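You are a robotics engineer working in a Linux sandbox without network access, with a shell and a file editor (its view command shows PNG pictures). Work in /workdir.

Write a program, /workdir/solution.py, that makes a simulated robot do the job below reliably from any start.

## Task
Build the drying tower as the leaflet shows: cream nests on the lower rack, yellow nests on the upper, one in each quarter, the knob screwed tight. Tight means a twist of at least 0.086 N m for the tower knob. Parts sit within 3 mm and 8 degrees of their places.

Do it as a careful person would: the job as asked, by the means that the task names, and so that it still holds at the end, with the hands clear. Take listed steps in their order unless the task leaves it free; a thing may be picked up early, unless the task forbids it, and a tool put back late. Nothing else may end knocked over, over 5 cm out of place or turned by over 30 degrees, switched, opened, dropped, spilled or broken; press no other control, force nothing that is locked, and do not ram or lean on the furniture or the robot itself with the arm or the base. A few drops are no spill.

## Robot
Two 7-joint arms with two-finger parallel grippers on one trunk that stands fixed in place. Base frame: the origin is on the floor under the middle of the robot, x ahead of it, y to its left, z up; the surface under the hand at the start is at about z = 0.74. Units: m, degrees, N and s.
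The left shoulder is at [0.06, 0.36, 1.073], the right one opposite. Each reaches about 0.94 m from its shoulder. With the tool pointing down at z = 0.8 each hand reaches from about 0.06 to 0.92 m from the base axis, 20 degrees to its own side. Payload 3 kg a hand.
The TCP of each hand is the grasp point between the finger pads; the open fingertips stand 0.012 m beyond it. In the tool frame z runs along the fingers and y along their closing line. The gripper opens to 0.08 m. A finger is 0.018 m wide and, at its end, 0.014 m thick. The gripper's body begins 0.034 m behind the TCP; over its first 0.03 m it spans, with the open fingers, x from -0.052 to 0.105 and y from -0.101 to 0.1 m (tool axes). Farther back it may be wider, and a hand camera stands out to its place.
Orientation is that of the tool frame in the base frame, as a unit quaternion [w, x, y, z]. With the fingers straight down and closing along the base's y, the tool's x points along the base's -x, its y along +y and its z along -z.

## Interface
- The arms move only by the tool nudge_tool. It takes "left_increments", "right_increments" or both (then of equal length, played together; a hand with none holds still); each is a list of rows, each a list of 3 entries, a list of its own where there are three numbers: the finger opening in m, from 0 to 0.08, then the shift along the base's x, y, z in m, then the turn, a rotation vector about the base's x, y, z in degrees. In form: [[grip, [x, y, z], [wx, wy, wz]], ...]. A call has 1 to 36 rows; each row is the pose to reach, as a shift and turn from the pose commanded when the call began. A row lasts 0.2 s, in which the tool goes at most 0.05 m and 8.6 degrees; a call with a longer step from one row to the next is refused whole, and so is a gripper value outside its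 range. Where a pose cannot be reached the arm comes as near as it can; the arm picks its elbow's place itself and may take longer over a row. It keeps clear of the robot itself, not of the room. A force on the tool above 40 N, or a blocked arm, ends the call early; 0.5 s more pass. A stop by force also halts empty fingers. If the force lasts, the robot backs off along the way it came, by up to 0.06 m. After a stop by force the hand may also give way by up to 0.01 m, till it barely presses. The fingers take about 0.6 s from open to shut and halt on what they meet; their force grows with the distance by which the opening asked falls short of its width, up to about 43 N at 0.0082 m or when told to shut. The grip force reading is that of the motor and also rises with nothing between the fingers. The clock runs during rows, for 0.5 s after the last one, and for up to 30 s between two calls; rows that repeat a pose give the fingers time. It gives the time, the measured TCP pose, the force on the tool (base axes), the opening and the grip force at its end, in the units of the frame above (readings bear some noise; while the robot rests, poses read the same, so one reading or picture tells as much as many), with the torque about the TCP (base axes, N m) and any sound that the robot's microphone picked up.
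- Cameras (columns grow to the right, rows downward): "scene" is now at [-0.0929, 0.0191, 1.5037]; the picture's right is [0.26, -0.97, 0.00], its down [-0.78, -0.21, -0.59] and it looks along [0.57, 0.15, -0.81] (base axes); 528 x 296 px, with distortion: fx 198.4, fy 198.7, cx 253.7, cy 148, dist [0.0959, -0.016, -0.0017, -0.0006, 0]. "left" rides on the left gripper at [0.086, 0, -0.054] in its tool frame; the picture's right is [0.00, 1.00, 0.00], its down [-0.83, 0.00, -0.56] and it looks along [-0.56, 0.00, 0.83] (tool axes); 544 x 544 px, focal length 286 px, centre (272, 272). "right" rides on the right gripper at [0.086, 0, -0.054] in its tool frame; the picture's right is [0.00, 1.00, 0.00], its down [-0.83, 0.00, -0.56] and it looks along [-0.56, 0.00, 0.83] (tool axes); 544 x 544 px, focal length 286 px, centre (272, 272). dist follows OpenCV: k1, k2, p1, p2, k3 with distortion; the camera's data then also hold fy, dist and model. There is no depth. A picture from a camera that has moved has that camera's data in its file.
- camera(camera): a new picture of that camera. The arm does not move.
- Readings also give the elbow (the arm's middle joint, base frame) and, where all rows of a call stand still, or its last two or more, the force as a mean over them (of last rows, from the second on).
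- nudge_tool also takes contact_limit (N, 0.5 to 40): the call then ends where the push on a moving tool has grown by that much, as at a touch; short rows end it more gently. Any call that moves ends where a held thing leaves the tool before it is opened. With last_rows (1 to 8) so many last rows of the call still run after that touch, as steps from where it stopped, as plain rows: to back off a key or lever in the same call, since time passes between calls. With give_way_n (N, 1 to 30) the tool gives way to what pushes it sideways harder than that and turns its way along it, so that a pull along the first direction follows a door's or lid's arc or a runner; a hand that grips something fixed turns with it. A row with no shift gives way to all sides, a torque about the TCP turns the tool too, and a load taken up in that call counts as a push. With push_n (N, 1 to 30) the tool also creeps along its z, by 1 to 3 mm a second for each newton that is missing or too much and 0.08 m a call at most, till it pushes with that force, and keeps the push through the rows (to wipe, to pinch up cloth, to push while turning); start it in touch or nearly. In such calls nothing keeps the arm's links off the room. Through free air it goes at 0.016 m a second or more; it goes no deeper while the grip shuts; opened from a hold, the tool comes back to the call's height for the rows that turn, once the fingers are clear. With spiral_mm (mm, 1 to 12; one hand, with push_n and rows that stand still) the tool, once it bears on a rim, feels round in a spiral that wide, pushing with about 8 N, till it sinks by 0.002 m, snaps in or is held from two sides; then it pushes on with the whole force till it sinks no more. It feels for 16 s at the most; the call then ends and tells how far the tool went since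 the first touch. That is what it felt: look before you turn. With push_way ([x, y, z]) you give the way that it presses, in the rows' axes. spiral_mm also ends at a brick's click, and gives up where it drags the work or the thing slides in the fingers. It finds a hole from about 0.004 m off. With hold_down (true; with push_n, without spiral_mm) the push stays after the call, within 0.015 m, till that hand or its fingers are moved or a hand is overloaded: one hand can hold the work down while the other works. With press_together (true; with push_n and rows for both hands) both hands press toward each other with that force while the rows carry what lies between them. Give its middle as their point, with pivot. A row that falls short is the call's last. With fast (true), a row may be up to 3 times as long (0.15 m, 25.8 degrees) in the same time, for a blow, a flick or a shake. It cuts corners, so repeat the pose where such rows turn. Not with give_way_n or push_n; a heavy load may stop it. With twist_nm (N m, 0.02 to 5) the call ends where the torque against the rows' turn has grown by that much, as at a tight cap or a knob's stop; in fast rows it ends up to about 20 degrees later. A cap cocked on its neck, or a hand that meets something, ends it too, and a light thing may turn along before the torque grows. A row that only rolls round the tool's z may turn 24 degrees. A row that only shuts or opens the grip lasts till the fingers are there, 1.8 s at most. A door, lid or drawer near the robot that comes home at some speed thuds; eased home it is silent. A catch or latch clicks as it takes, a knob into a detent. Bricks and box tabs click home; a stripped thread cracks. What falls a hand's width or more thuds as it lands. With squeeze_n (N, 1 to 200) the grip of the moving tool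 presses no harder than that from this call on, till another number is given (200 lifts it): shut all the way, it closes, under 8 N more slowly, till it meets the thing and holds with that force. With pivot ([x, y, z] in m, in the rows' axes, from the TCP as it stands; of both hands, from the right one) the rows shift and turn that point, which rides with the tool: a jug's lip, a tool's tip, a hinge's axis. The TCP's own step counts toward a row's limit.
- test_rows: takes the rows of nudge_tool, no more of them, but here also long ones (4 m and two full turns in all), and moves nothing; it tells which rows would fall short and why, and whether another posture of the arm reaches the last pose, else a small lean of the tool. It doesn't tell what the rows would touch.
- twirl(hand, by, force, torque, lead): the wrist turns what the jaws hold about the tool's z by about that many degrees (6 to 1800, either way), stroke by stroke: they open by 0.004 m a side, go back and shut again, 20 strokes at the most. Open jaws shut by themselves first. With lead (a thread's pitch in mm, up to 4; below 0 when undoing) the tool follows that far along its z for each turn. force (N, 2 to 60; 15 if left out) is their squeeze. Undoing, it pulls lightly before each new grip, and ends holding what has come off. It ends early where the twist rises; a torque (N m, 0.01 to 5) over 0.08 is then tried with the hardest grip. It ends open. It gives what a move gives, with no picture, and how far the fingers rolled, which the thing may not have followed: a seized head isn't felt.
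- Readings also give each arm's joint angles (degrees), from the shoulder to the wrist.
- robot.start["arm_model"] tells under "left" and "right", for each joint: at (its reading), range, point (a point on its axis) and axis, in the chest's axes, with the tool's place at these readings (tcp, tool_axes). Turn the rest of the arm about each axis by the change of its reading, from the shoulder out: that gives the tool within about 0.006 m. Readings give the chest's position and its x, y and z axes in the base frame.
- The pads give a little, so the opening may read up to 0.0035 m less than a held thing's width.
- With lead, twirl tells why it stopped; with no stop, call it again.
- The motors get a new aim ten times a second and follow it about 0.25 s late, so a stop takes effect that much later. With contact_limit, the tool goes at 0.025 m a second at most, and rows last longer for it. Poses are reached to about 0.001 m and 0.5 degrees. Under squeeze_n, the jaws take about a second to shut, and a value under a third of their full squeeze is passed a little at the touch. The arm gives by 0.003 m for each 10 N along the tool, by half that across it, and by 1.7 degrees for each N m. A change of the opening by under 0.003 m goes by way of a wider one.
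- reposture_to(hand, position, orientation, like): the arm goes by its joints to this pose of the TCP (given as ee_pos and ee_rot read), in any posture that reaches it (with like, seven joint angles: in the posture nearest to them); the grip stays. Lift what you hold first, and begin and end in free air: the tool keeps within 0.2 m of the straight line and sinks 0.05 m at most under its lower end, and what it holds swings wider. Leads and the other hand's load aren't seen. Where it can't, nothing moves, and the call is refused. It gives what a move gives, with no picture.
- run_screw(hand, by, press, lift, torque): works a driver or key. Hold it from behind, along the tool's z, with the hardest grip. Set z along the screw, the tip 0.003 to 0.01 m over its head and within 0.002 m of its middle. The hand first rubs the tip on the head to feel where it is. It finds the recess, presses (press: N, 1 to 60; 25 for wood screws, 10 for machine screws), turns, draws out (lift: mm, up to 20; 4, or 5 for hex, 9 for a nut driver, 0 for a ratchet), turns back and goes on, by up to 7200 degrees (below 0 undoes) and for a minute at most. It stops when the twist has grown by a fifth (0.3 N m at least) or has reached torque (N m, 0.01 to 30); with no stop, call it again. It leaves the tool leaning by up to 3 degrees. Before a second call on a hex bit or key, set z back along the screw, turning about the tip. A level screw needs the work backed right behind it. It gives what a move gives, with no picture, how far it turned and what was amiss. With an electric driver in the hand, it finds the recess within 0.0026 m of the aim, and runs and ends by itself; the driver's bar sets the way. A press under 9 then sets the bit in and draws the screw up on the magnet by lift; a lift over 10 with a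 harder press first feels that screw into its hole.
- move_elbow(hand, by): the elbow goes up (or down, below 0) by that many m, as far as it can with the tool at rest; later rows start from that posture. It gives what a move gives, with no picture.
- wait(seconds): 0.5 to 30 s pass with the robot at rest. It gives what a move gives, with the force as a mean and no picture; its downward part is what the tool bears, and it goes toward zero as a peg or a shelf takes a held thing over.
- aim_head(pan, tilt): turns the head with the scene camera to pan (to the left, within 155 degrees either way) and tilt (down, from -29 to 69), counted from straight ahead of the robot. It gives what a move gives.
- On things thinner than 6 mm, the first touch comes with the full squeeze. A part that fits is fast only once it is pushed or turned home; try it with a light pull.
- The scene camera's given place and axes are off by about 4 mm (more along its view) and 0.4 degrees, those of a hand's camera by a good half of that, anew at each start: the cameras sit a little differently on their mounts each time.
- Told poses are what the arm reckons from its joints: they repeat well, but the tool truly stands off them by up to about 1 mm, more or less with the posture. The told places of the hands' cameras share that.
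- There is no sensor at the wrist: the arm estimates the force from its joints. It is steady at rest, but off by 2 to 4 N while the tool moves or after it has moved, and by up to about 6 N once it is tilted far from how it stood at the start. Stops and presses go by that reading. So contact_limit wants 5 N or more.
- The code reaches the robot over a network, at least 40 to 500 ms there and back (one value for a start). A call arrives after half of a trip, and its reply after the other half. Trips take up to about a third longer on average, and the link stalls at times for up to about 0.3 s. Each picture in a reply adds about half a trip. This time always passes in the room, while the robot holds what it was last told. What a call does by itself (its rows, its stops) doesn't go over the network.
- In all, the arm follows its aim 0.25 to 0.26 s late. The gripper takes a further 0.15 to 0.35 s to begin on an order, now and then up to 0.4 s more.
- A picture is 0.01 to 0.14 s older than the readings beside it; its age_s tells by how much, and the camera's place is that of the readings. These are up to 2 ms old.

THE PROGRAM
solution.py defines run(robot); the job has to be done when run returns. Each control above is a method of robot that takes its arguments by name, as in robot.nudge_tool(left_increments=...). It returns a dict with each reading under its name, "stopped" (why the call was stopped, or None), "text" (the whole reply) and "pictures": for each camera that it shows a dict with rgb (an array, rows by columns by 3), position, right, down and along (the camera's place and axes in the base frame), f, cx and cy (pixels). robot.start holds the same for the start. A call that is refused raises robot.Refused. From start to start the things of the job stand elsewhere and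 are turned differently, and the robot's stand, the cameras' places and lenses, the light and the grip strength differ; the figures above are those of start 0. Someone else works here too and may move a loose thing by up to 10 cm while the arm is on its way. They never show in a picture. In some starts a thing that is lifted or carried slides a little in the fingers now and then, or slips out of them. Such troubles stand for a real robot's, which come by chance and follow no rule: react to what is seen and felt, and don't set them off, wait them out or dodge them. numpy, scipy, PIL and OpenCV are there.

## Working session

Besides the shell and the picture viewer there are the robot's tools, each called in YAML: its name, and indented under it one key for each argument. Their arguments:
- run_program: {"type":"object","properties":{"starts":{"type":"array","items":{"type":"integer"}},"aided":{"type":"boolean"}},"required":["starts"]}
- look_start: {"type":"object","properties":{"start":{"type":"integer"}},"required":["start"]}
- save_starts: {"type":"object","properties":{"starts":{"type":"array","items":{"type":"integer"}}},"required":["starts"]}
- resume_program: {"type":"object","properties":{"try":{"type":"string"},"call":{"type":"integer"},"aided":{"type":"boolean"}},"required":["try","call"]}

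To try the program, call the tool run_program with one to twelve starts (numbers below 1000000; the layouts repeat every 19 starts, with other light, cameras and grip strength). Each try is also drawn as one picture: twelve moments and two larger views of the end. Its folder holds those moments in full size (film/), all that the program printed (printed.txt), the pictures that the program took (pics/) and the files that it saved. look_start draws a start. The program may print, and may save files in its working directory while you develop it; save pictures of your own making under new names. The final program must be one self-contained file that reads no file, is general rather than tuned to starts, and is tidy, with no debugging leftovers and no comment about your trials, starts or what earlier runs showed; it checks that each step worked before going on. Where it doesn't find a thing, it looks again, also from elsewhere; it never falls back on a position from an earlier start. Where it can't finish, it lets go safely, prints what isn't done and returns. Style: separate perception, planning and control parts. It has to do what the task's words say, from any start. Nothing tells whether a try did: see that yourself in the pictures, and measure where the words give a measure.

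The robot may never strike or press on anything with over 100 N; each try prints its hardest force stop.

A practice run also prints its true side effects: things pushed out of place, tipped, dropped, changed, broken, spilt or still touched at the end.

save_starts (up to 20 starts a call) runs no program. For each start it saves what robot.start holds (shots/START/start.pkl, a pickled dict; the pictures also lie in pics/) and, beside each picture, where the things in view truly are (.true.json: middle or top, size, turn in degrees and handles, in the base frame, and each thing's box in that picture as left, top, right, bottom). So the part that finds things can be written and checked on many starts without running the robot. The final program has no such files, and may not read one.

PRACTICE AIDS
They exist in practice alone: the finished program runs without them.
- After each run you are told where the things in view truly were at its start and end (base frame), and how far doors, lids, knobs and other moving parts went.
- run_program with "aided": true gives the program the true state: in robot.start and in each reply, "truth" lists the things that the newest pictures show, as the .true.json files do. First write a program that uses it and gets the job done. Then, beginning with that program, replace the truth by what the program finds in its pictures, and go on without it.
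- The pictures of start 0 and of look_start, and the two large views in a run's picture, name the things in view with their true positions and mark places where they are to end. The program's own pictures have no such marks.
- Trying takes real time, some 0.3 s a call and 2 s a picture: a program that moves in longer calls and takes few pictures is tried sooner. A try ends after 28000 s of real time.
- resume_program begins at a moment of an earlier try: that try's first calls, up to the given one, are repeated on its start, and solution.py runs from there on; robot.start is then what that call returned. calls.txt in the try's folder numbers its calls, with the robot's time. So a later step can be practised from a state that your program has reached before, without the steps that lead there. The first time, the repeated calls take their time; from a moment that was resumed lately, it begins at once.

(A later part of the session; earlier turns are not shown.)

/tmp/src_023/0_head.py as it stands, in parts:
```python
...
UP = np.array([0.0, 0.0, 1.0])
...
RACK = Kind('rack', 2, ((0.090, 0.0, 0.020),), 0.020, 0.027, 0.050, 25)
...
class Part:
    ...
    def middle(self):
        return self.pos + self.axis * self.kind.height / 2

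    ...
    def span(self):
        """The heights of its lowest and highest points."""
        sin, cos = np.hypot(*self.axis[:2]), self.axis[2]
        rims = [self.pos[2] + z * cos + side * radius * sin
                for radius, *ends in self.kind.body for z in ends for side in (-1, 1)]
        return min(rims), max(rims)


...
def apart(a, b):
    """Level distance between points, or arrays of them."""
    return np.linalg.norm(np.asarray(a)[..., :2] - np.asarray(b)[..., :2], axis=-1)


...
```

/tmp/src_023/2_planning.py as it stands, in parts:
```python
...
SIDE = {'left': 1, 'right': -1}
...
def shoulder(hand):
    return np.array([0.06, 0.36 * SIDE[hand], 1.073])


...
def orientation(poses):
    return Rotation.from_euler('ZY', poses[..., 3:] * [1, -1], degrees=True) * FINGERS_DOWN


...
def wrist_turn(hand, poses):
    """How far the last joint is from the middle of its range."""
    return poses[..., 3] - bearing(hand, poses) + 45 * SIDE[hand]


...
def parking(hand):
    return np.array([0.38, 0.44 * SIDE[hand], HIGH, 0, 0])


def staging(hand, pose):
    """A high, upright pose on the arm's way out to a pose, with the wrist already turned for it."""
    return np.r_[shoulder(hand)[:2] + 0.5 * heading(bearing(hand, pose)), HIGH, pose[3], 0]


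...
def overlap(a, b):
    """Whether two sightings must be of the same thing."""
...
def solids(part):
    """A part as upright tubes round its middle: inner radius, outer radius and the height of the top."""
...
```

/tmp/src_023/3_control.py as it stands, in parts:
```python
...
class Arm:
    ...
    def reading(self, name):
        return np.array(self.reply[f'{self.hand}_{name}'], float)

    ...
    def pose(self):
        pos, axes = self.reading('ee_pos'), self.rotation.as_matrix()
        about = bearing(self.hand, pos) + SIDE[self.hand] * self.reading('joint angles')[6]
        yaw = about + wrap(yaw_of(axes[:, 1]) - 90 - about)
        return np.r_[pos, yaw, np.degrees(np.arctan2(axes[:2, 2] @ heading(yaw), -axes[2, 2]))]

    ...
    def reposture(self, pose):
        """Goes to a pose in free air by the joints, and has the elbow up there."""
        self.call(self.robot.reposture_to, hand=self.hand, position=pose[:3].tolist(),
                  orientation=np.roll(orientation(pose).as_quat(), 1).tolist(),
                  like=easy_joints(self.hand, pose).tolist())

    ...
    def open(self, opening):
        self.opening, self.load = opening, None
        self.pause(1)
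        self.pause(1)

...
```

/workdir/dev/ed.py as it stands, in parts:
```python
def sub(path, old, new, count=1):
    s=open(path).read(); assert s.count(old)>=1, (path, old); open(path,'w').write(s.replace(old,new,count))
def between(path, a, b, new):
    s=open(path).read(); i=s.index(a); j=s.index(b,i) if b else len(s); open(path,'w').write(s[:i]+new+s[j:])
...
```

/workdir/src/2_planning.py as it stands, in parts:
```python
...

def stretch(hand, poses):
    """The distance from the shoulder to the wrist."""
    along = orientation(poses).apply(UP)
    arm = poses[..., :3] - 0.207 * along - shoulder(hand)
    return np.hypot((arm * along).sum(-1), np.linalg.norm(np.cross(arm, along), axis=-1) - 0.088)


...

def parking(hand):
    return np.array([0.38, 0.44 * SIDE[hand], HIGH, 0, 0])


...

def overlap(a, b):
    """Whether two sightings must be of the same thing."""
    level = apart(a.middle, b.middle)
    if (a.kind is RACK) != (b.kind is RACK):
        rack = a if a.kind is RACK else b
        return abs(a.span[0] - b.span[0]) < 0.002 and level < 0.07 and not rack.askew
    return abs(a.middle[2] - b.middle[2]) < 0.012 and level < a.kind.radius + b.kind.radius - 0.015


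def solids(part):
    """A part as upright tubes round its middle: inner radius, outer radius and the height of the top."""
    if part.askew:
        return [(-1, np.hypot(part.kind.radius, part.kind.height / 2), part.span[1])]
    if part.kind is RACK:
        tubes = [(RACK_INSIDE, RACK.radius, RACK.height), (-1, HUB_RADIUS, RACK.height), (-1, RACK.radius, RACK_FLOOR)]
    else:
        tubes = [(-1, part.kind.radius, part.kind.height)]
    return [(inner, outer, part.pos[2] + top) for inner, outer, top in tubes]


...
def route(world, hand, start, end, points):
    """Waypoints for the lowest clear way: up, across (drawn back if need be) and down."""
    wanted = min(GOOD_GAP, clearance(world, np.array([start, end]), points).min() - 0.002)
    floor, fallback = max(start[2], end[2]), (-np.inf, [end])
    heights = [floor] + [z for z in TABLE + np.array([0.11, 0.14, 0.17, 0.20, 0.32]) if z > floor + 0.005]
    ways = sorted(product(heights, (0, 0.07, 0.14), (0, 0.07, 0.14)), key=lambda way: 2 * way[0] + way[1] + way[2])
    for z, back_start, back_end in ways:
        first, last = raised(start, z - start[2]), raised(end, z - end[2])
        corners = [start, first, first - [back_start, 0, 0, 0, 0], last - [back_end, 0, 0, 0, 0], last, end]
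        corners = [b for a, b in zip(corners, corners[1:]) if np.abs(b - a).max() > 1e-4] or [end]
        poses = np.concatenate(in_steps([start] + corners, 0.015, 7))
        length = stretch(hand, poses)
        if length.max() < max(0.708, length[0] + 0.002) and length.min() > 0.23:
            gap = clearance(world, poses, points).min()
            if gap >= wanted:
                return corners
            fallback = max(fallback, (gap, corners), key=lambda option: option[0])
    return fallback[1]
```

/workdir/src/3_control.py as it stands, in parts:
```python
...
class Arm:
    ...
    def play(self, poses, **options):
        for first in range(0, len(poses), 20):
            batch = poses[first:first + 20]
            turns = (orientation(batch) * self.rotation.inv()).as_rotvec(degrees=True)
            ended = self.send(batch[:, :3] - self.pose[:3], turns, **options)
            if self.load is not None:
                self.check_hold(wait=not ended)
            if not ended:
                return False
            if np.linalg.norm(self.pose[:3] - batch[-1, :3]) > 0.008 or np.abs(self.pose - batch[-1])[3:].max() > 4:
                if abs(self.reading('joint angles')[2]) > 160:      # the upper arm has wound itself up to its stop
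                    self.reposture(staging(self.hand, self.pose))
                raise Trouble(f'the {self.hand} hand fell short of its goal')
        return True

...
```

```bash
cd /workdir && cat src/4_job.py
```

```text
# ======================================================================================
# The job
# ======================================================================================

NEST_TOLERANCE = 0.0017       # as measured; a nest that is farther off is laid anew
LATE_TOLERANCE = 0.0023       # the same, once the next part of the leaflet is on
MAX_TROUBLES, MAX_STEPS = 12, 80

# Rounds of places to look from, each as x, y toward the hand's own side, and yaw.
OVERVIEWS = (((0.38, 0.22, 0), (0.66, 0.22, 0)),
             ((0.52, 0.10, 0), (0.55, 0.30, -80), (0.62, 0.20, -160)),
             ((0.45, 0.34, 0), (0.55, 0.05, 70), (0.72, 0.10, 0)))


class Builder:
    def __init__(self, robot):
        self.arms = {hand: Arm(robot, hand) for hand in SIDE}
        self.world = World()
        self.calibrated = False
        self.in_doubt = True          # whether the robot has to look round before it goes on
        self.just_surveyed = False
        self.taken_from = None        # where the part in the hand was picked up

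    # ---- Getting about ----

    def follow_route(self, arm, pose):
        if self.world.room is None:
            arm.move([raised(arm.pose, max(HIGH - arm.pose[2], 0)), pose])
        else:
            arm.move(route(self.world, arm.hand, arm.pose, pose, arm.points))

    def travel(self, arm, pose):
        """Goes to a pose by a clear way. An empty arm that would twist up is straightened high over the table."""
        pose = unwound(arm.hand, pose)
        if arm.load is None and arm.twisted_for(pose):
            self.follow_route(arm, staging(arm.hand, arm.pose))
            arm.reposture(staging(arm.hand, pose))
        self.follow_route(arm, pose)

    def park(self, arm):
        goal = parking(arm.hand)
        if np.abs(arm.pose - goal)[:3].max() > 0.01:
            self.travel(arm, goal)

    def take_turn(self, hand):
        """Gives the table to one arm."""
        for arm in self.arms.values():
            if arm.hand != hand:
                self.park(arm)
        return self.arms[hand]

    def look_from(self, hand, pose, opening):
        arm = self.take_turn(hand)
        arm.opening = opening
        self.travel(arm, pose)
        return arm.look()

    # ---- Looking round ----

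    def overview(self, stations):
        """Pictures from high up, by both hands."""
        return [self.look_from(hand, np.array([x, 0.08 + side * y, HIGH + 0.02, side * yaw, 0]), WIDE_OPEN)
                for hand, side in SIDE.items() for x, y, yaw in stations]

    def calibrate(self):
        """Learns how each camera sits on its hand. Returns the pictures taken for it."""
        views = self.overview(OVERVIEWS[0])
        for arm in self.arms.values():
            arm.lens.paint = measure_paint([view for view in views if view.lens is arm.lens])
        self.world.room = Room(views, [])
        for hand in reversed(SIDE):
            pose, close = calibration_pose(self.world.room, hand), []
            for twist in np.array([130, 45, -45, -130]) * SIDE[hand]:
                pose[3] += twist - wrist_turn(hand, pose)
                close.append(self.look_from(hand, pose, WIDE_OPEN))
            if calibrate(close + [view for view in views if view.lens is close[0].lens]) > 0.5:
                print(f'The {hand} camera could not be checked against the table.')
            views += close
        self.calibrated = True
        return views

    def find_tower(self, views):
        """Returns whether the tower's deck was seen; if not, the tower is taken to be where it was."""
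        world = self.world
        kind, base = (world.deck.kind, world.deck.pos[2]) if world.tower else (FOOT, TABLE)
        sightings = [sighting for view in views for sighting in detect(kind, view, base)
                     if not world.tower or apart(sighting.part.pos, world.deck.pos) < 0.13]
        for deck in confirmed(sightings, views, [])[:1]:
            world.tower = world.tower or [deck]
            world.move_tower(deck)
            return True
        return False

    def take_stock(self, views):
        """Finds the tower, and the loose parts that stand on the table or in a rack. Returns whether the deck shows."""
        world = self.world
        stood, world.loose = [part for part in world.loose if stands_on_table(part)], []

        def surely_upright(part):
            """From high up, a spacer or knob that has fallen over looks much like one that stands."""
            unmoved = any(old.kind is part.kind and apart(old.pos, part.pos) < 0.006 for old in stood)
            return part.kind not in (SPACER, KNOB) or world.open_room is None or unmoved

        deck_shows = self.find_tower(views)
        if deck_shows:
            world.tower = [part for part in world.tower if part not in world.deck_nests]
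        if world.tower:
            for kind in world.lost:
                world.admit(filter(surely_upright, find_on_table(kind, views, world.tower + [world.rod])))
            for rack in [part for part in [world.deck] + world.loose if part.kind is RACK]:
                for kind in (kind for kind in world.lost if kind in NESTS):
                    world.admit(find_in_rack(kind, rack, views, [world.rod]))
            world.room = Room(views, world.parts)
        return deck_shows

    def find_fallen(self, views, deck_shows):
        """Looks from near by wherever the colour of a lost part shows. A deck that does not may be under a rack."""
        world = self.world

        def known():
            return [part for part in world.parts if deck_shows or part is not world.deck]

        for kind in world.lost:
            for spot in likely_spots(kind, views, known(), world.open_room):
                choices = [close_viewpoints(world, kind, spot, hand) for hand in SIDE]
                if kind in world.lost and any(choices):
                    options = min(filter(None, choices), key=lambda options: options[0].cost + options[1].cost)
                    close = [self.look_from(option.hand, option.pose, WIDE_OPEN) for option in options]
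                    part = find_any_way_up(kind, spot, close, known())
                    if part is not None:
                        world.admit([settled(world, part)])
                        world.room = Room(views + close, world.parts)

    def survey(self, views):
        """Takes stock from these pictures, and from more as long as the tower or a part is not found."""
        world = self.world
        for stations in (*OVERVIEWS[1:], None):
            deck_shows = self.take_stock(views)
            if world.lost and world.open_room:
                self.find_fallen(views, deck_shows)
            if not stations or (deck_shows and not world.lost) or any(part.kind is RACK for part in astray(world)):
                break
            views = views + self.overview(stations)
        if not world.tower:
            raise Trouble('the foot is not to be seen')
        if not world.lost:
            world.open_room = world.room
        deck_clear = not any(world.on_deck(part) for part in astray(world))
        for part in sorted(world.loose, key=lambda part: part.kind not in NESTS):
            if part.kind is world.deck_colour and world.on_deck(part) and deck_clear:
                self.inspect_nest(part, SIDE)
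            elif part.kind is not KNOB and is_seated(world, part):
                world.add_to_tower(part)
        self.in_doubt, self.just_surveyed = False, True

    # ---- Checks on the way ----

    def locate_tower(self, view, covers=()):
        world, expected = self.world, replace(self.world.deck)
        guesses = expected, with_spokes(expected, view)
        sighting = max((fit(guess, view, covers=[world.rod, *covers]) for guess in guesses), key=quality)
        if sighting.good:
            world.move_tower(sighting.part)
        if not (sighting.good and sighting.bears_out(expected, 0.014)):
            raise Trouble('the tower is not where it was')

    def check_nests(self, view, covers=()):
        for nest in self.world.deck_nests:
            sighting = fit(nest, view, covers=[self.world.rod, *covers])
            if sighting.seen > 0.8 and not sighting.bears_out(nest, 0.005):
                raise Trouble(f'a {nest.kind.name} has left its place')

    def check_round(self, view, part, reach):
        if not self.just_surveyed and self.world.room.strangers(view, self.world.parts, part.xy, reach):
            raise Trouble(f'something new lies by the {part.kind.name}')

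    def check_load(self, arm, view):
        """Follows a part that has slid down between the fingers."""
        held = arm.from_tool(arm.load)
        sighting = fit(held, view, covers=[self.world.rod], moves=0.4 * UP_AND_DOWN)
        if sighting.match > 0.6 and abs(sighting.part.pos[2] - held.pos[2]) > 0.002:
            arm.load = arm.to_tool(sighting.part)

    # ---- Picking up and setting down ----

    def reach_for(self, part, option):
        """Brings the open fingers round a part, correcting its place on the way."""
        world, arm, kind, planned = self.world, self.arms[option.hand], part.kind, replace(part)
        view = self.look_from(arm.hand, raised(option.pose, HOVER), opening_for(part))
        covers = [] if kind is FOOT or (kind is KNOB and world.on_rod(part)) else [world.rod]
        sighting = fit(part, view, covers=covers)
        if world.on_deck(part) and kind is not RACK and sighting.seen < 0.6:
            self.locate_tower(view)
        elif sighting.bears_out(part, 0.014):
            part.pos, part.rot = sighting.part.pos, sighting.part.rot
        else:
            raise Trouble(f'the {kind.name} is not where it was')
        self.check_round(view, part, kind.radius + 0.04)
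        pose = option.pose + np.r_[part.xy - planned.xy, 0, wrap(part.yaw - planned.yaw), 0]
        arm.move([raised(pose, 0.035)], step=0.015)
        if not arm.feel_to(pose):
            raise Trouble(f'the hand touched something on its way to the {kind.name}')
        if stands_on_table(part):
            sighting = fit(part, arm.look(), covers=covers)
            if sighting.match < 0.3 or apart(sighting.part.pos, part.pos) > 0.006:
                raise Trouble(f'the {kind.name} has moved')
        return arm

    def pick(self, part, option, lift=HOVER):
        arm = self.reach_for(part, option)
        arm.shut(part.kind)
        arm.load = min(map(arm.to_tool, either_end_up(part)), key=tilt_left)
        arm.load.pos[1] = 0
        self.taken_from = part.pos
        if part.kind is not FOOT:
            self.world.loose.remove(part)
        arm.rise(max(lift, ROD_TIP + 0.02 - part.pos[2]) if self.world.on_rod(part) else lift)
        return arm

    def lower_onto_table(self, arm, spot, yaw, regardless):
        """Returns whether the load got down to the table there; unless regardless, it is lifted again if not."""
        world, kind = self.world, arm.load.kind
        self.travel(arm, raised(poses_holding(arm.load, spot, [yaw])[0], HOVER))
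        view = arm.look()
        self.check_load(arm, view)
        in_view = world.parts + [arm.from_tool(arm.load)]
        if regardless or not world.room.strangers(view, in_view, spot[:2], kind.radius + 0.015):
            pose = unwound(arm.hand, poses_holding(arm.load, spot, [yaw])[0])
            arm.feel_to(raised(pose, 0.0015 if kind in NESTS else -0.002), force=5)
            if regardless or arm.pose[2] < pose[2] + 0.007:
                return True
            arm.rise(HOVER)
        return False

    def set_down(self, arm, site, takers):
        """Stands the held part on a free place on the table. Returns it as it is seen there."""
        world, kind, taken = self.world, arm.load.kind, []
        for last_try in (False, False, False, True):
            option = resting_place(world, arm.hand, arm.load, self.taken_from, site, takers, taken)
            pose = option.pose if option else arm.pose
            taken.append(at_height(pose[:3] + orientation(pose).apply(arm.load.pos), TABLE))
            if self.lower_onto_table(arm, taken[-1], pose[3], regardless=last_try or not option):
                break
        part = Part(kind, taken[-1], turn(arm.from_tool(arm.load).yaw))
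        arm.open(kind.opening)
        arm.rise(HOVER)
        sighting = fit(part, arm.look(), covers=[world.rod])
        if not (sighting.good and sighting.bears_out(part, 0.014)):
            raise Trouble(f'the {kind.name} does not stand where it was set down')
        return sighting.part

    def move_foot(self, site):
        world = self.world
        foot = world.tower[0]
        options = [grasp(world, foot, hand, leans=(0,)) for hand in SIDE]
        option = best(option for option in options if option and reaches(option.hand, np.r_[site, option.pose[2:]]))
        if option is None:
            raise Trouble('neither hand can move the foot')
        arm = self.pick(foot, option, lift=0.007)
        if not arm.feel_to(np.r_[arm.pose[:2] + site - foot.xy, arm.pose[2:]], force=9):
            print('The foot met something on its way.')
        arm.feel_to(raised(arm.pose, -0.006), force=8)
        foot.pos = at_height(arm.from_tool(arm.load).pos, TABLE)
        arm.open(FOOT.opening)
        arm.rise(HOVER)
        self.locate_tower(arm.look())

    # ---- Adding to the tower ----

    def bring_over(self, arm, yaw, height):
        """Carries the load to this height over its seat, and measures both again there."""
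        kind = arm.load.kind
        self.travel(arm, poses_holding(arm.load, at_height(seat(self.world, kind, yaw).pos, height), [yaw])[0])
        view = arm.look()
        self.check_load(arm, view)
        if kind is not RACK:
            self.locate_tower(view, [arm.from_tool(arm.load)])
        return seat(self.world, kind, yaw)

    def lay_nest(self, arm, yaw):
        world, kind = self.world, arm.load.kind
        target = self.bring_over(arm, yaw, world.deck.pos[2] + HOVER)
        pose = poses_holding(arm.load, target.pos + UP * 0.001, [yaw_of(target.xy - world.deck.xy)])[0]
        pose = unwound(arm.hand, pose)
        pose[2] = max(pose[2], grip_point(target)[2])
        arm.line_up(raised(pose, 0.02))
        arm.feel_to(pose, force=5)
        if arm.pose[2] > pose[2] + 0.004:
            raise Trouble(f'something is in the way of the {kind.name}')
        arm.open(NEST_OPENING_IN_RACK)
        arm.rise(HOVER)
        world.loose.append(target)
        self.inspect_nest(target, [arm.hand])

    def inspect_nest(self, nest, hands):
        """Measures a nest on the tower from near by, and counts it as done if it lies in its place."""
        world, errors = self.world, []
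        choices = [nest_viewpoints(world, nest, hand, self.arms[hand].pose[3]) for hand in hands]
        if not any(choices):
            raise Trouble(f'the {nest.kind.name} cannot be seen from near by')
        for option in min(filter(None, choices), key=lambda options: options[0].cost - 5 * len(options)):
            view = self.look_from(option.hand, option.pose, NEST_OPENING_IN_RACK)
            self.locate_tower(view)
            sighting = fit(nest, view, covers=[world.rod])
            if not sighting.bears_out(nest, 0.014):
                raise Trouble(f'the {nest.kind.name} does not lie flat in its quarter')
            place = seat(world, nest.kind, yaw_of(nest.xy - world.deck.xy)).pos
            errors.append(sighting.part.pos - place)
            nest.pos = place + np.mean(errors, axis=0)
        miss = np.linalg.norm(np.mean(errors, axis=0))
        print(f'A {nest.kind.name} lies {miss * 1000:.1f} mm from its place.')
        if miss < (LATE_TOLERANCE if world.stack_top > world.deck.span[1] + 0.01 else NEST_TOLERANCE):
            world.add_to_tower(nest)

    def meet_rod(self, arm, yaw, lead_in):
        """Gets the load's hole over the rod's tip, by lead_in if it can. Returns how far it is on."""
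        world = self.world
        target = self.bring_over(arm, yaw, ROD_TIP + 0.02)
        touch = unwound(arm.hand, poses_holding(arm.load, at_height(target.xy, ROD_TIP), [yaw])[0])
        arm.line_up(raised(touch, 0.004))
        arm.feel_to(raised(touch, -lead_in - 0.002), force=5, step=0.0015)
        if arm.pose[2] > touch[2] - lead_in:
            arm.feel_round()
            world.shift_tower(arm.from_tool(arm.load).xy)
        return touch[2] - arm.pose[2]

    def slide_on(self, arm, yaw):
        world, kind = self.world, arm.load.kind
        if self.meet_rod(arm, yaw, lead_in=0.007) < 0.007:
            raise Trouble(f'the {kind.name} missed the rod')
        way = min(arm.from_tool(arm.load).pos[2] - world.stack_top + 0.002, arm.pose[2] - LOWEST_OVER_ROD)
        arm.feel_to(raised(arm.pose, -way), force=5)
        held = arm.from_tool(arm.load)
        if kind is RACK and held.pos[2] < ROD_TIP - 0.03 and not rod_shows(held, arm.look()):
            raise Trouble('the rack missed the rod')
        arm.open(kind.opening)
        arm.rise(ROD_TIP + 0.04 - arm.pose[2])
        target = replace(seat(world, kind), rot=turn(held.yaw))
        if kind is RACK:
            sighting = fit(target, arm.look(), covers=[world.rod], moves=MOVES[[0, 1, 2, 5]])
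        else:
            sighting = fit(target, arm.look(), moves=UP_AND_DOWN)
        if not (sighting.bears_out(target, 0.006) and is_seated(world, sighting.part)):
            raise Trouble(f'the {kind.name} is not seated')
        world.add_to_tower(sighting.part)

    def tighten(self, arm):
        """Screws home the knob, which is on the rod and between the fingers."""
        world = self.world
        tight = arm.screw(15, TIGHT_TWIST)
        world.shift_tower(arm.pose)
        arm.open(KNOB.opening)
        arm.rise(HOVER)
        other_sides = close_viewpoints(world, KNOB, seat(world, KNOB).middle, arm.hand)
        for pose in [arm.pose] + [option.pose for option in other_sides] if tight else ():
            view = self.look_from(arm.hand, pose, KNOB.opening)
            self.locate_tower(view, [seat(world, KNOB)])
            knob = seat(world, KNOB)
            sighting = fit(knob, view, moves=UP_AND_DOWN)
            if sighting.bears_out(knob, 0.003):
                world.add_to_tower(knob)
                return self.check_nests(view, [knob])
        raise Trouble('the knob is not screwed home')

    # ---- The order of things ----

    def move_aside(self, parts, site):
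        """Stands the first of these parts that a hand can take on the table. Returns whether there was one."""
        for part in parts:
            option = best(grasp(self.world, part, hand) for hand in SIDE)
            if option:
                print(f'Moving a {part.kind.name} aside.')
                put = self.set_down(self.pick(part, option), site, list(SIDE))
                if stands_on_table(part):
                    self.world.loose.append(put)
                else:      # it takes a closer look to tell whether a fallen part stands again
                    self.in_doubt = True
                return True
        return False

    def make_room(self):
        """Does one thing that the next rack has to wait for. Returns False if there is none."""
        world = self.world
        site = choose_site(world) if len(world.tower) == 1 else world.deck.xy
        if self.move_aside(in_the_way(world, site), site):
            return True
        if apart(site, world.deck.pos) > 0:
            print('Moving the foot to where both hands can work on it.')
            self.move_foot(site)
            return True
        return False

    def look_ahead(self, place):
        """A rack in the hand hides the tower, so the hand looks at the tower first."""
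        view = self.look_from(place.hand, raised(place.pose, ROD_TIP + 0.03 - place.pose[2]), RACK.opening)
        self.locate_tower(view)
        self.check_nests(view)
        self.check_round(view, self.world.deck, RACK.radius + 0.02)

    def add_next(self):
        world, kind = self.world, self.world.next_kind
        part, option = next_grasp(world)
        if part is None:
            raise Trouble(f'no {kind.name} can be taken and put on')
        if kind is KNOB and world.on_rod(part):
            arm = self.reach_for(part, option)
            world.loose.remove(part)
            return self.tighten(arm)
        place = placing(world, kind, option.hand) if kind is RACK else None
        if place:
            self.look_ahead(place)
        arm = self.pick(part, option)
        place = place or placing(world, kind, arm.hand, arm.pose[3])
        if place is None or option.pose[4] != 0:
            print(f'Bringing a {kind.name} nearer.')
            takers = [hand for hand in SIDE if placing(world, kind, hand)] or list(SIDE)
            world.loose.append(self.set_down(arm, world.deck.xy, takers))
        elif kind in NESTS:
            self.lay_nest(arm, place.pose[3])
        elif kind is KNOB:
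            if self.meet_rod(arm, place.pose[3], lead_in=0.004) < 0.001:
                raise Trouble('the knob missed the rod')
            self.tighten(arm)
        else:
            self.slide_on(arm, place.pose[3])

    def step(self):
        world = self.world
        tidied = self.move_aside(astray(world), world.deck.xy) or (world.next_kind is RACK and self.make_room())
        if not tidied:
            self.add_next()
        self.just_surveyed = False

    def let_go(self):
        """Sets down what a hand still holds, and takes both hands out of the way."""
        world = self.world
        for arm in sorted(self.arms.values(), key=lambda arm: arm.pose[2]):
            if arm.opening == 0 and (arm.load is None or arm.load.kind is FOOT):
                arm.open(min(arm.width + 0.02, WIDE_OPEN))
            over_tower = world.tower and apart(arm.pose, world.deck.pos) < 0.1
            clear = ROD_TIP + 0.055 if over_tower else TABLE + 0.065
            if arm.pose[2] < clear - 0.005:
                arm.rise(clear - arm.pose[2])
            try:
                if arm.load is not None:
                    self.set_down(arm, world.deck.xy, list(SIDE))
            finally:
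                if arm.load is not None:
                    arm.put_straight_down()
            self.park(arm)

    def note(self, trouble):
        print(f'Trouble: {trouble}.')
        arm = min(self.arms.values(), key=lambda arm: arm.pose[2])
        self.world.setbacks.append((arm.hand, arm.pose))
        self.in_doubt = True

    def build(self):
        for _ in range(MAX_STEPS):
            try:
                if not self.calibrated:
                    self.survey(self.calibrate())
                elif self.in_doubt:
                    self.let_go()
                    self.survey(self.overview(OVERVIEWS[0]))
                if self.world.next_kind is None:
                    return
                self.step()
            except Trouble as trouble:
                self.note(trouble)
                if len(self.world.setbacks) > MAX_TROUBLES:
                    return

    def finish(self):
        for _ in range(3):
            try:
                return self.let_go()
            except Trouble as trouble:
                self.note(trouble)


def run(robot):
    builder = Builder(robot)
    builder.build()
    builder.finish()
    left = [kind.name for kind in builder.world.missing]
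    print(f'Not done: {", ".join(left)}.' if left else 'The tower is built and its knob is tight.')
```

```bash
cd /workdir && grep -n "def best_pose" -A 62 src/2_planning.py | sed -n 14,64p; cat dev/ed.py; cat dev/mk.sh; cat dev/res.sh; cat dev/mockrand.py | head -60
```

```text
258-
259-
260-# ---- Where to grip, and where things go ----
261-
262-ALL_YAWS = np.arange(0, 360, 10)
263-
264-
265-def stands_on_table(part):
266-    return not part.askew and part.pos[2] < TABLE + RACK_FLOOR / 2
267-
268-
269-def in_rack(part):
270-    return part.kind in NESTS and not stands_on_table(part)
271-
272-
273-def opening_for(part):
274-    return NEST_OPENING_IN_RACK if in_rack(part) else part.kind.opening
275-
276-
277-def grip_point(part, lean=0.0):
278-    height = NEST_GRIP_IN_RACK if in_rack(part) else part.kind.grip_z
279-    return part.pos + UP * (height + 0.008 * abs(np.sin(np.radians(lean))))
280-
281-
282-def grip_yaws(part):
283-    """A rack is taken by its hub with the fingers between the spokes, the others any way round."""
284-    if part.kind is RACK:
285-        return part.yaw + np.arange(45, 360, 90)
286-    return np.arange(0, 360, 5) if in_rack(part) else ALL_YAWS
287-
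288-
289-def lowest_grip(part):
290-    """The lowest place for the TCP with a part on the tower."""
291-    point = grip_point(part)
292-    return point if part.kind in NESTS else at_height(point, max(point[2], LOWEST_OVER_ROD))
293-
294-
295-def grasp(world, part, hand, leans=(0, 12, -12, -24, -35), near_yaw=None):
296-    points = hand_points(opening_for(part))
297-    if world.on_rod(part):
298-        return best_pose(world, hand, make_poses(lowest_grip(part), grip_yaws(part)), points, [part, ROD])
299-    if part.askew:
300-        return righting_grasp(world, part, hand)
301-    ignore, choice = [part, ROD] if part.kind is FOOT else [part], None
302-    for lean in leans:
303-        if choice is None or choice.cost > abs(lean) / 40 + 0.3:
304-            poses = make_poses(grip_point(part, lean), grip_yaws(part), lean)
305-            choice = best([choice, best_pose(world, hand, poses, points, ignore, near_yaw=near_yaw)])
306-    return choice
307-
def sub(path, old, new, count=1):
    s=open(path).read(); assert s.count(old)>=1, (path, old); open(path,'w').write(s.replace(old,new,count))
def between(path, a, b, new):
    s=open(path).read(); i=s.index(a); j=s.index(b,i) if b else len(s); open(path,'w').write(s[:i]+new+s[j:])
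H,V,P,C,J=('/workdir/src/'+n for n in ('0_head.py','1_perception.py','2_planning.py','3_control.py','4_job.py'))
#!/bin/bash
cd /workdir; cat src/[0-4]_*.py > solution.py; [ "$1" = dev ] && cat dev/wrap.py $2 >> solution.py; python3 -c "import solution" && wc -l solution.py
#!/bin/bash
cd /workdir; (echo "_STATE_FILE = '/workdir/dev/states/$1.pkl'"; cat dev/x_resume.py $2) > /tmp/x.py; dev/mk.sh dev /tmp/x.py
"""mockrand.py SEEDS: the stand-in on layouts drawn at random from the spread of the known ones."""
import sys
src=open('/workdir/dev/mock.py').read(); exec(src[:src.index("if __name__")])
POOL={k:[] for k in KINDS}; gaps=[]
for st in range(19):
    P=Mock(st).parts
    for p in P: POOL[p.kind].append(p.xy.copy())
    gaps.append(min(apart(a.pos,b.pos)-a.kind.radius-b.kind.radius for a,b in combinations(P,2)))
if not sys.argv[1:]:
    builtins.print(np.round(gaps,3))
    for k,v in POOL.items(): builtins.print(k.name,len(v),np.min(v,0),np.max(v,0))
def scatter(seed):
    def setup(M):
        rng=np.random.default_rng(seed)
        while True:
            out=[]
            for k in sorted(LEAFLET_ORDER,key=lambda k:-k.radius if k is not FOOT else -1):
                for _ in range(300):
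                    xy=POOL[k][rng.integers(len(POOL[k]))]+rng.normal(size=2)*.02
                    if xy[1]>-.38 and all(apart(xy,o.pos)>k.radius+o.kind.radius+min(gaps) for o in out): out.append(Part(k,at_height(xy,TABLE),turn(rng.uniform(0,360)))); break
            if len(out)==13: break
        M.parts=out
    return setup
for a in sys.argv[1:]: builtins.print('seed',a); go(int(a)%19,quiet=('A cream nest lies','A yellow nest lies'),setup=scatter(int(a)))
```

```bash
cd /workdir && cat > /tmp/e1.py <<'EOF'
exec(open('/workdir/dev/ed.py').read())
# 1
between(P,'def overlap(a, b):','def solids(part):','''def overlap(a, b):
    """Whether two sightings must be of the same thing."""
    level = apart(a.middle, b.middle)
    if any(part.kind is RACK and part.askew for part in (a, b)):      # it may lean on anything
        return a.kind is b.kind and np.linalg.norm(a.middle - b.middle) < 0.015
    if (a.kind is RACK) != (b.kind is RACK):
        return abs(a.span[0] - b.span[0]) < 0.002 and level < 0.07
    return abs(a.middle[2] - b.middle[2]) < 0.012 and level < a.kind.radius + b.kind.radius - 0.015


''')
# 2
between(P,'def stretch(hand, poses):','def parking(hand):','''def wrist(poses):
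    return poses[..., :3] - 0.207 * orientation(poses).apply(UP)


def stretch(hand, poses):
    """The distance that the upper arm and forearm have to span."""
    along, arm = orientation(poses).apply(UP), wrist(poses) - shoulder(hand)
    return np.hypot((arm * along).sum(-1), np.linalg.norm(np.cross(arm, along), axis=-1) - 0.088)


def reaches(hand, poses):
    length, lean = stretch(hand, poses), poses[..., 4]
    clear_of_other_arm = np.minimum(SIDE[hand] * poses[..., 1], SIDE[hand] * wrist(poses)[..., 1]) > -0.2
    return (clear_of_other_arm & (length > 0.24) & (length < np.where(lean < -30, 0.715, 0.705)) &
            (np.abs(wrist_turn(hand, poses)) < np.where(np.abs(lean) > 40, 100, 154)))


''')
sub(P,"if length.max() < max(0.708, length[0] + 0.002) and length.min() > 0.23:","if length.max() < max(0.706, length[0], length[-1]) + 0.002 and length.min() > 0.23:")
# 3
sub(C,'''            batch = poses[first:first + 20]
''','''            batch, before = poses[first:first + 20], self.pose
''')
sub(C,'''                if abs(self.reading('joint angles')[2]) > 160:      # the upper arm has wound itself up to its stop
                    self.reposture(staging(self.hand, self.pose))
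''','''                if batch[-1, 2] > before[2] + 0.02 and self.pose[2] < before[2] + 0.005:      # the arm is in a knot
                    self.reposture(staging(self.hand, self.pose))
''')
EOF
python3 /tmp/e1.py; grep -n "fell short" -B8 -A3 runs/023_start66/printed.txt | head -60; ls runs | tail -15
```

```text
020_start40
021_start54
022_start55
023_start56
023_start57
023_start58
023_start59
023_start60
023_start61
023_start62
023_start63
023_start64
023_start65
023_start66
023_start67
```

```bash
cd /workdir && cat runs/023_start56/printed.txt | head -40; cat dev/trace.py; cat dev/x_resume.py; cat dev/x_drop.py
```

```text
troubles 11 | [244 537s] Not done: rack, cream nest, cream nest, cream nest, cream nest, spacer, rack, yellow nest, yellow nest, yellow nest, yellow nest, knob. | cpu 57
import sys
exec(open('/workdir/dev/replay.py').read())
R=Replay('runs/'+sys.argv[1]); a,b=int(sys.argv[2]),int(sys.argv[3]); word=sys.argv[4] if len(sys.argv)>4 else None
for i in range(a,min(b+1,len(R.L))):
    n,kw,r=R.L[i]
    h=kw.get('camera') or kw.get('hand') or ('left' if 'left_increments' in kw else 'right')
    m=R.last_move(i); tcp=np.array(m[h+'_ee_pos']); rot=Rotation.from_quat(np.roll(m[h+'_ee_rot'],-1))
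    s=f"{i} {n[:5]} {h[0]} "
    if n!='camera': s+=f"{tcp} yaw {yaw_of(rot.as_matrix()[:,1])-90:.1f} w {m[h+'_grip_width']:.4f} ff {m[h+'_finger_force']} F {m[h+'_force']} rows {len(kw.get(h+'_increments',[]))} {[(k,v) for k,v in kw.items() if 'incr' not in k]} {(r['stopped'] or '')[:60]}"
    elif word:
        T=[t for t in r.get('truth',[]) if word in t['name']]
        if T:
            t=min(T,key=lambda t:np.linalg.norm(t['centre']-tcp)); s+=f"    truth {t['centre']} yaw {t['yaw']} tilt {t['tilt']} size {t['size']} in tool {(rot.inv().apply(t['centre']-tcp)*1000).round(1)}"
    print(s)
# development only: takes up the builder's state of an earlier try
_init = Builder.__init__
def _resumed(self, robot):
    _init(self, robot)
    s = _pk.load(open(_STATE_FILE, 'rb')); K = {k.name: k for k in KINDS}; w = self.world
    w.tower, w.loose = ([Part(K[n], p, Rotation.from_quat(q)) for n, p, q in s[key]] for key in ('tower', 'loose'))
    for key in ('room', 'open_room'):
        r = Room.__new__(Room); r.__dict__.update(s[key]); setattr(w, key, r)
    for h, a in self.arms.items(): a.lens.mount, a.lens.paint = s['lens'][h]; a.opening = s['opening'][h]
    self.calibrated = True
Builder.__init__ = _resumed
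# development only: lets parts go at random moments of their carry, to practise the recovery
MAX_TROUBLES = 10
_DUE = {}
_play = Arm.play
def _dropping_play(self, poses, **options):
    if not _DUE:
        rng = np.random.default_rng(int(abs(sum(self.robot.start['left_ee_pos']) + sum(self.robot.start['right_ee_pos'])) * 1e4) + _SALT)
        for kind, n in _KINDS: _DUE[kind] = int(rng.uniform(2, n))
    kind = self.load and self.load.kind
    if kind in _DUE and not options and _DUE[kind] >= 0:
        if _DUE[kind] >= len(poses): _DUE[kind] -= len(poses)
        else:
            k = _DUE[kind]; _DUE[kind] = -1
            if k > 16: _play(self, poses[:k - 10]); poses = poses[k - 10:]; k = 10
            batch = np.vstack([poses, [poses[-1]] * 4])[:k + 3]
            turns = (orientation(batch) * self.rotation.inv()).as_rotvec(degrees=True)
            rows = [[0.0 if i < k else min(kind.width + 0.012, 0.08), s.tolist(), w.tolist()] for i, (s, w) in enumerate(zip(batch[:, :3] - self.pose[:3], turns))]
            self.call(self.robot.nudge_tool, **{f'{self.hand}_increments': rows})
            self.opening = rows[-1][0]; self.pause(3)
            print('INJECTED DROP', kind.name, self.pose.round(3))
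            self.load = None
            raise Trouble(f'the {kind.name} was let go')
    return _play(self, poses, **options)
Arm.play = _dropping_play
_SALT = 0
_KINDS = [(CREAM, 100), (SPACER, 26), (RACK, 55), (YELLOW, 100), (KNOB, 26)]
```

```bash
cd /workdir && ls runs/023_start66 runs/023_start56; grep -n "Trouble\|INJECT\|Moving\|Bringing" runs/023_start66/log.txt | tail -22;  grep -n "Trouble\|INJECT\|Moving\|Bringing" runs/023_start56/log.txt | tail -22
```

```text
runs/023_start56:
calls.pkl
calls.txt
film
film.png
log.txt
pics
printed.txt
solution.py

runs/023_start66:
calls.pkl
calls.txt
film
film.png
log.txt
pics
printed.txt
solution.py
2:[37 108s] Trouble: the tower is not where it was.
4:[64 172s] INJECTED DROP rack [  0.607   0.056   0.891 -44.923  -0.405]
5:[64 172s] Trouble: the rack was let go.
9:[116 291s] INJECTED DROP cream nest [ 0.731 -0.232  0.88  30.019 -0.229]
10:[116 291s] Trouble: the cream nest was let go.
18:[248 575s] Moving a yellow nest aside.
22:[321 725s] INJECTED DROP yellow nest [ 5.69000e-01  9.30000e-02  8.84000e-01  1.36205e+02 -2.34000e-01]
23:[321 725s] Trouble: the yellow nest was let go.
31:[414 925s] Trouble: the knob slipped out of the fingers.
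38:[462 1048s] Moving a knob aside.
39:[474 1078s] INJECTED DROP knob [   0.316    0.152    0.796 -119.991   22.051]
40:[474 1078s] Trouble: the knob was let go.
47:[518 1193s] Moving a knob aside.
48:[534 1224s] Trouble: the right hand fell short of its goal.
49:[535 1225s] Trouble: the right hand fell short of its goal.
50:[536 1226s] Trouble: the right hand fell short of its goal.
51:[537 1227s] Trouble: the right hand fell short of its goal.
52:[538 1228s] Trouble: the right hand fell short of its goal.
53:[539 1230s] Trouble: the right hand fell short of its goal.
54:[540 1230s] Trouble: the right hand fell short of its goal.
55:[541 1232s] Trouble: the right hand fell short of its goal.
2:[34 73s] Moving a yellow nest aside.
3:[67 148s] INJECTED DROP rack [  0.544   0.092   0.891 -44.922   0.424]
4:[67 148s] Trouble: the rack was let go.
7:[85 186s] Moving a rack aside.
8:[94 206s] Trouble: the right hand fell short of its goal.
9:[95 208s] Trouble: the right hand fell short of its goal.
10:[104 217s] Trouble: the rack does not stand where it was set down.
13:[123 261s] Moving a rack aside.
14:[132 280s] Trouble: the right hand fell short of its goal.
15:[133 282s] Trouble: the right hand fell short of its goal.
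16:[142 292s] Trouble: the rack does not stand where it was set down.
19:[161 334s] Moving a rack aside.
20:[168 356s] Trouble: the left hand fell short of its goal.
23:[185 394s] Moving a rack aside.
24:[189 401s] Trouble: the hand touched something on its way to the rack.
27:[207 441s] Moving a rack aside.
28:[214 461s] Trouble: the left hand fell short of its goal.
31:[233 504s] Moving a rack aside.
32:[240 525s] Trouble: the left hand fell short of its goal.
```

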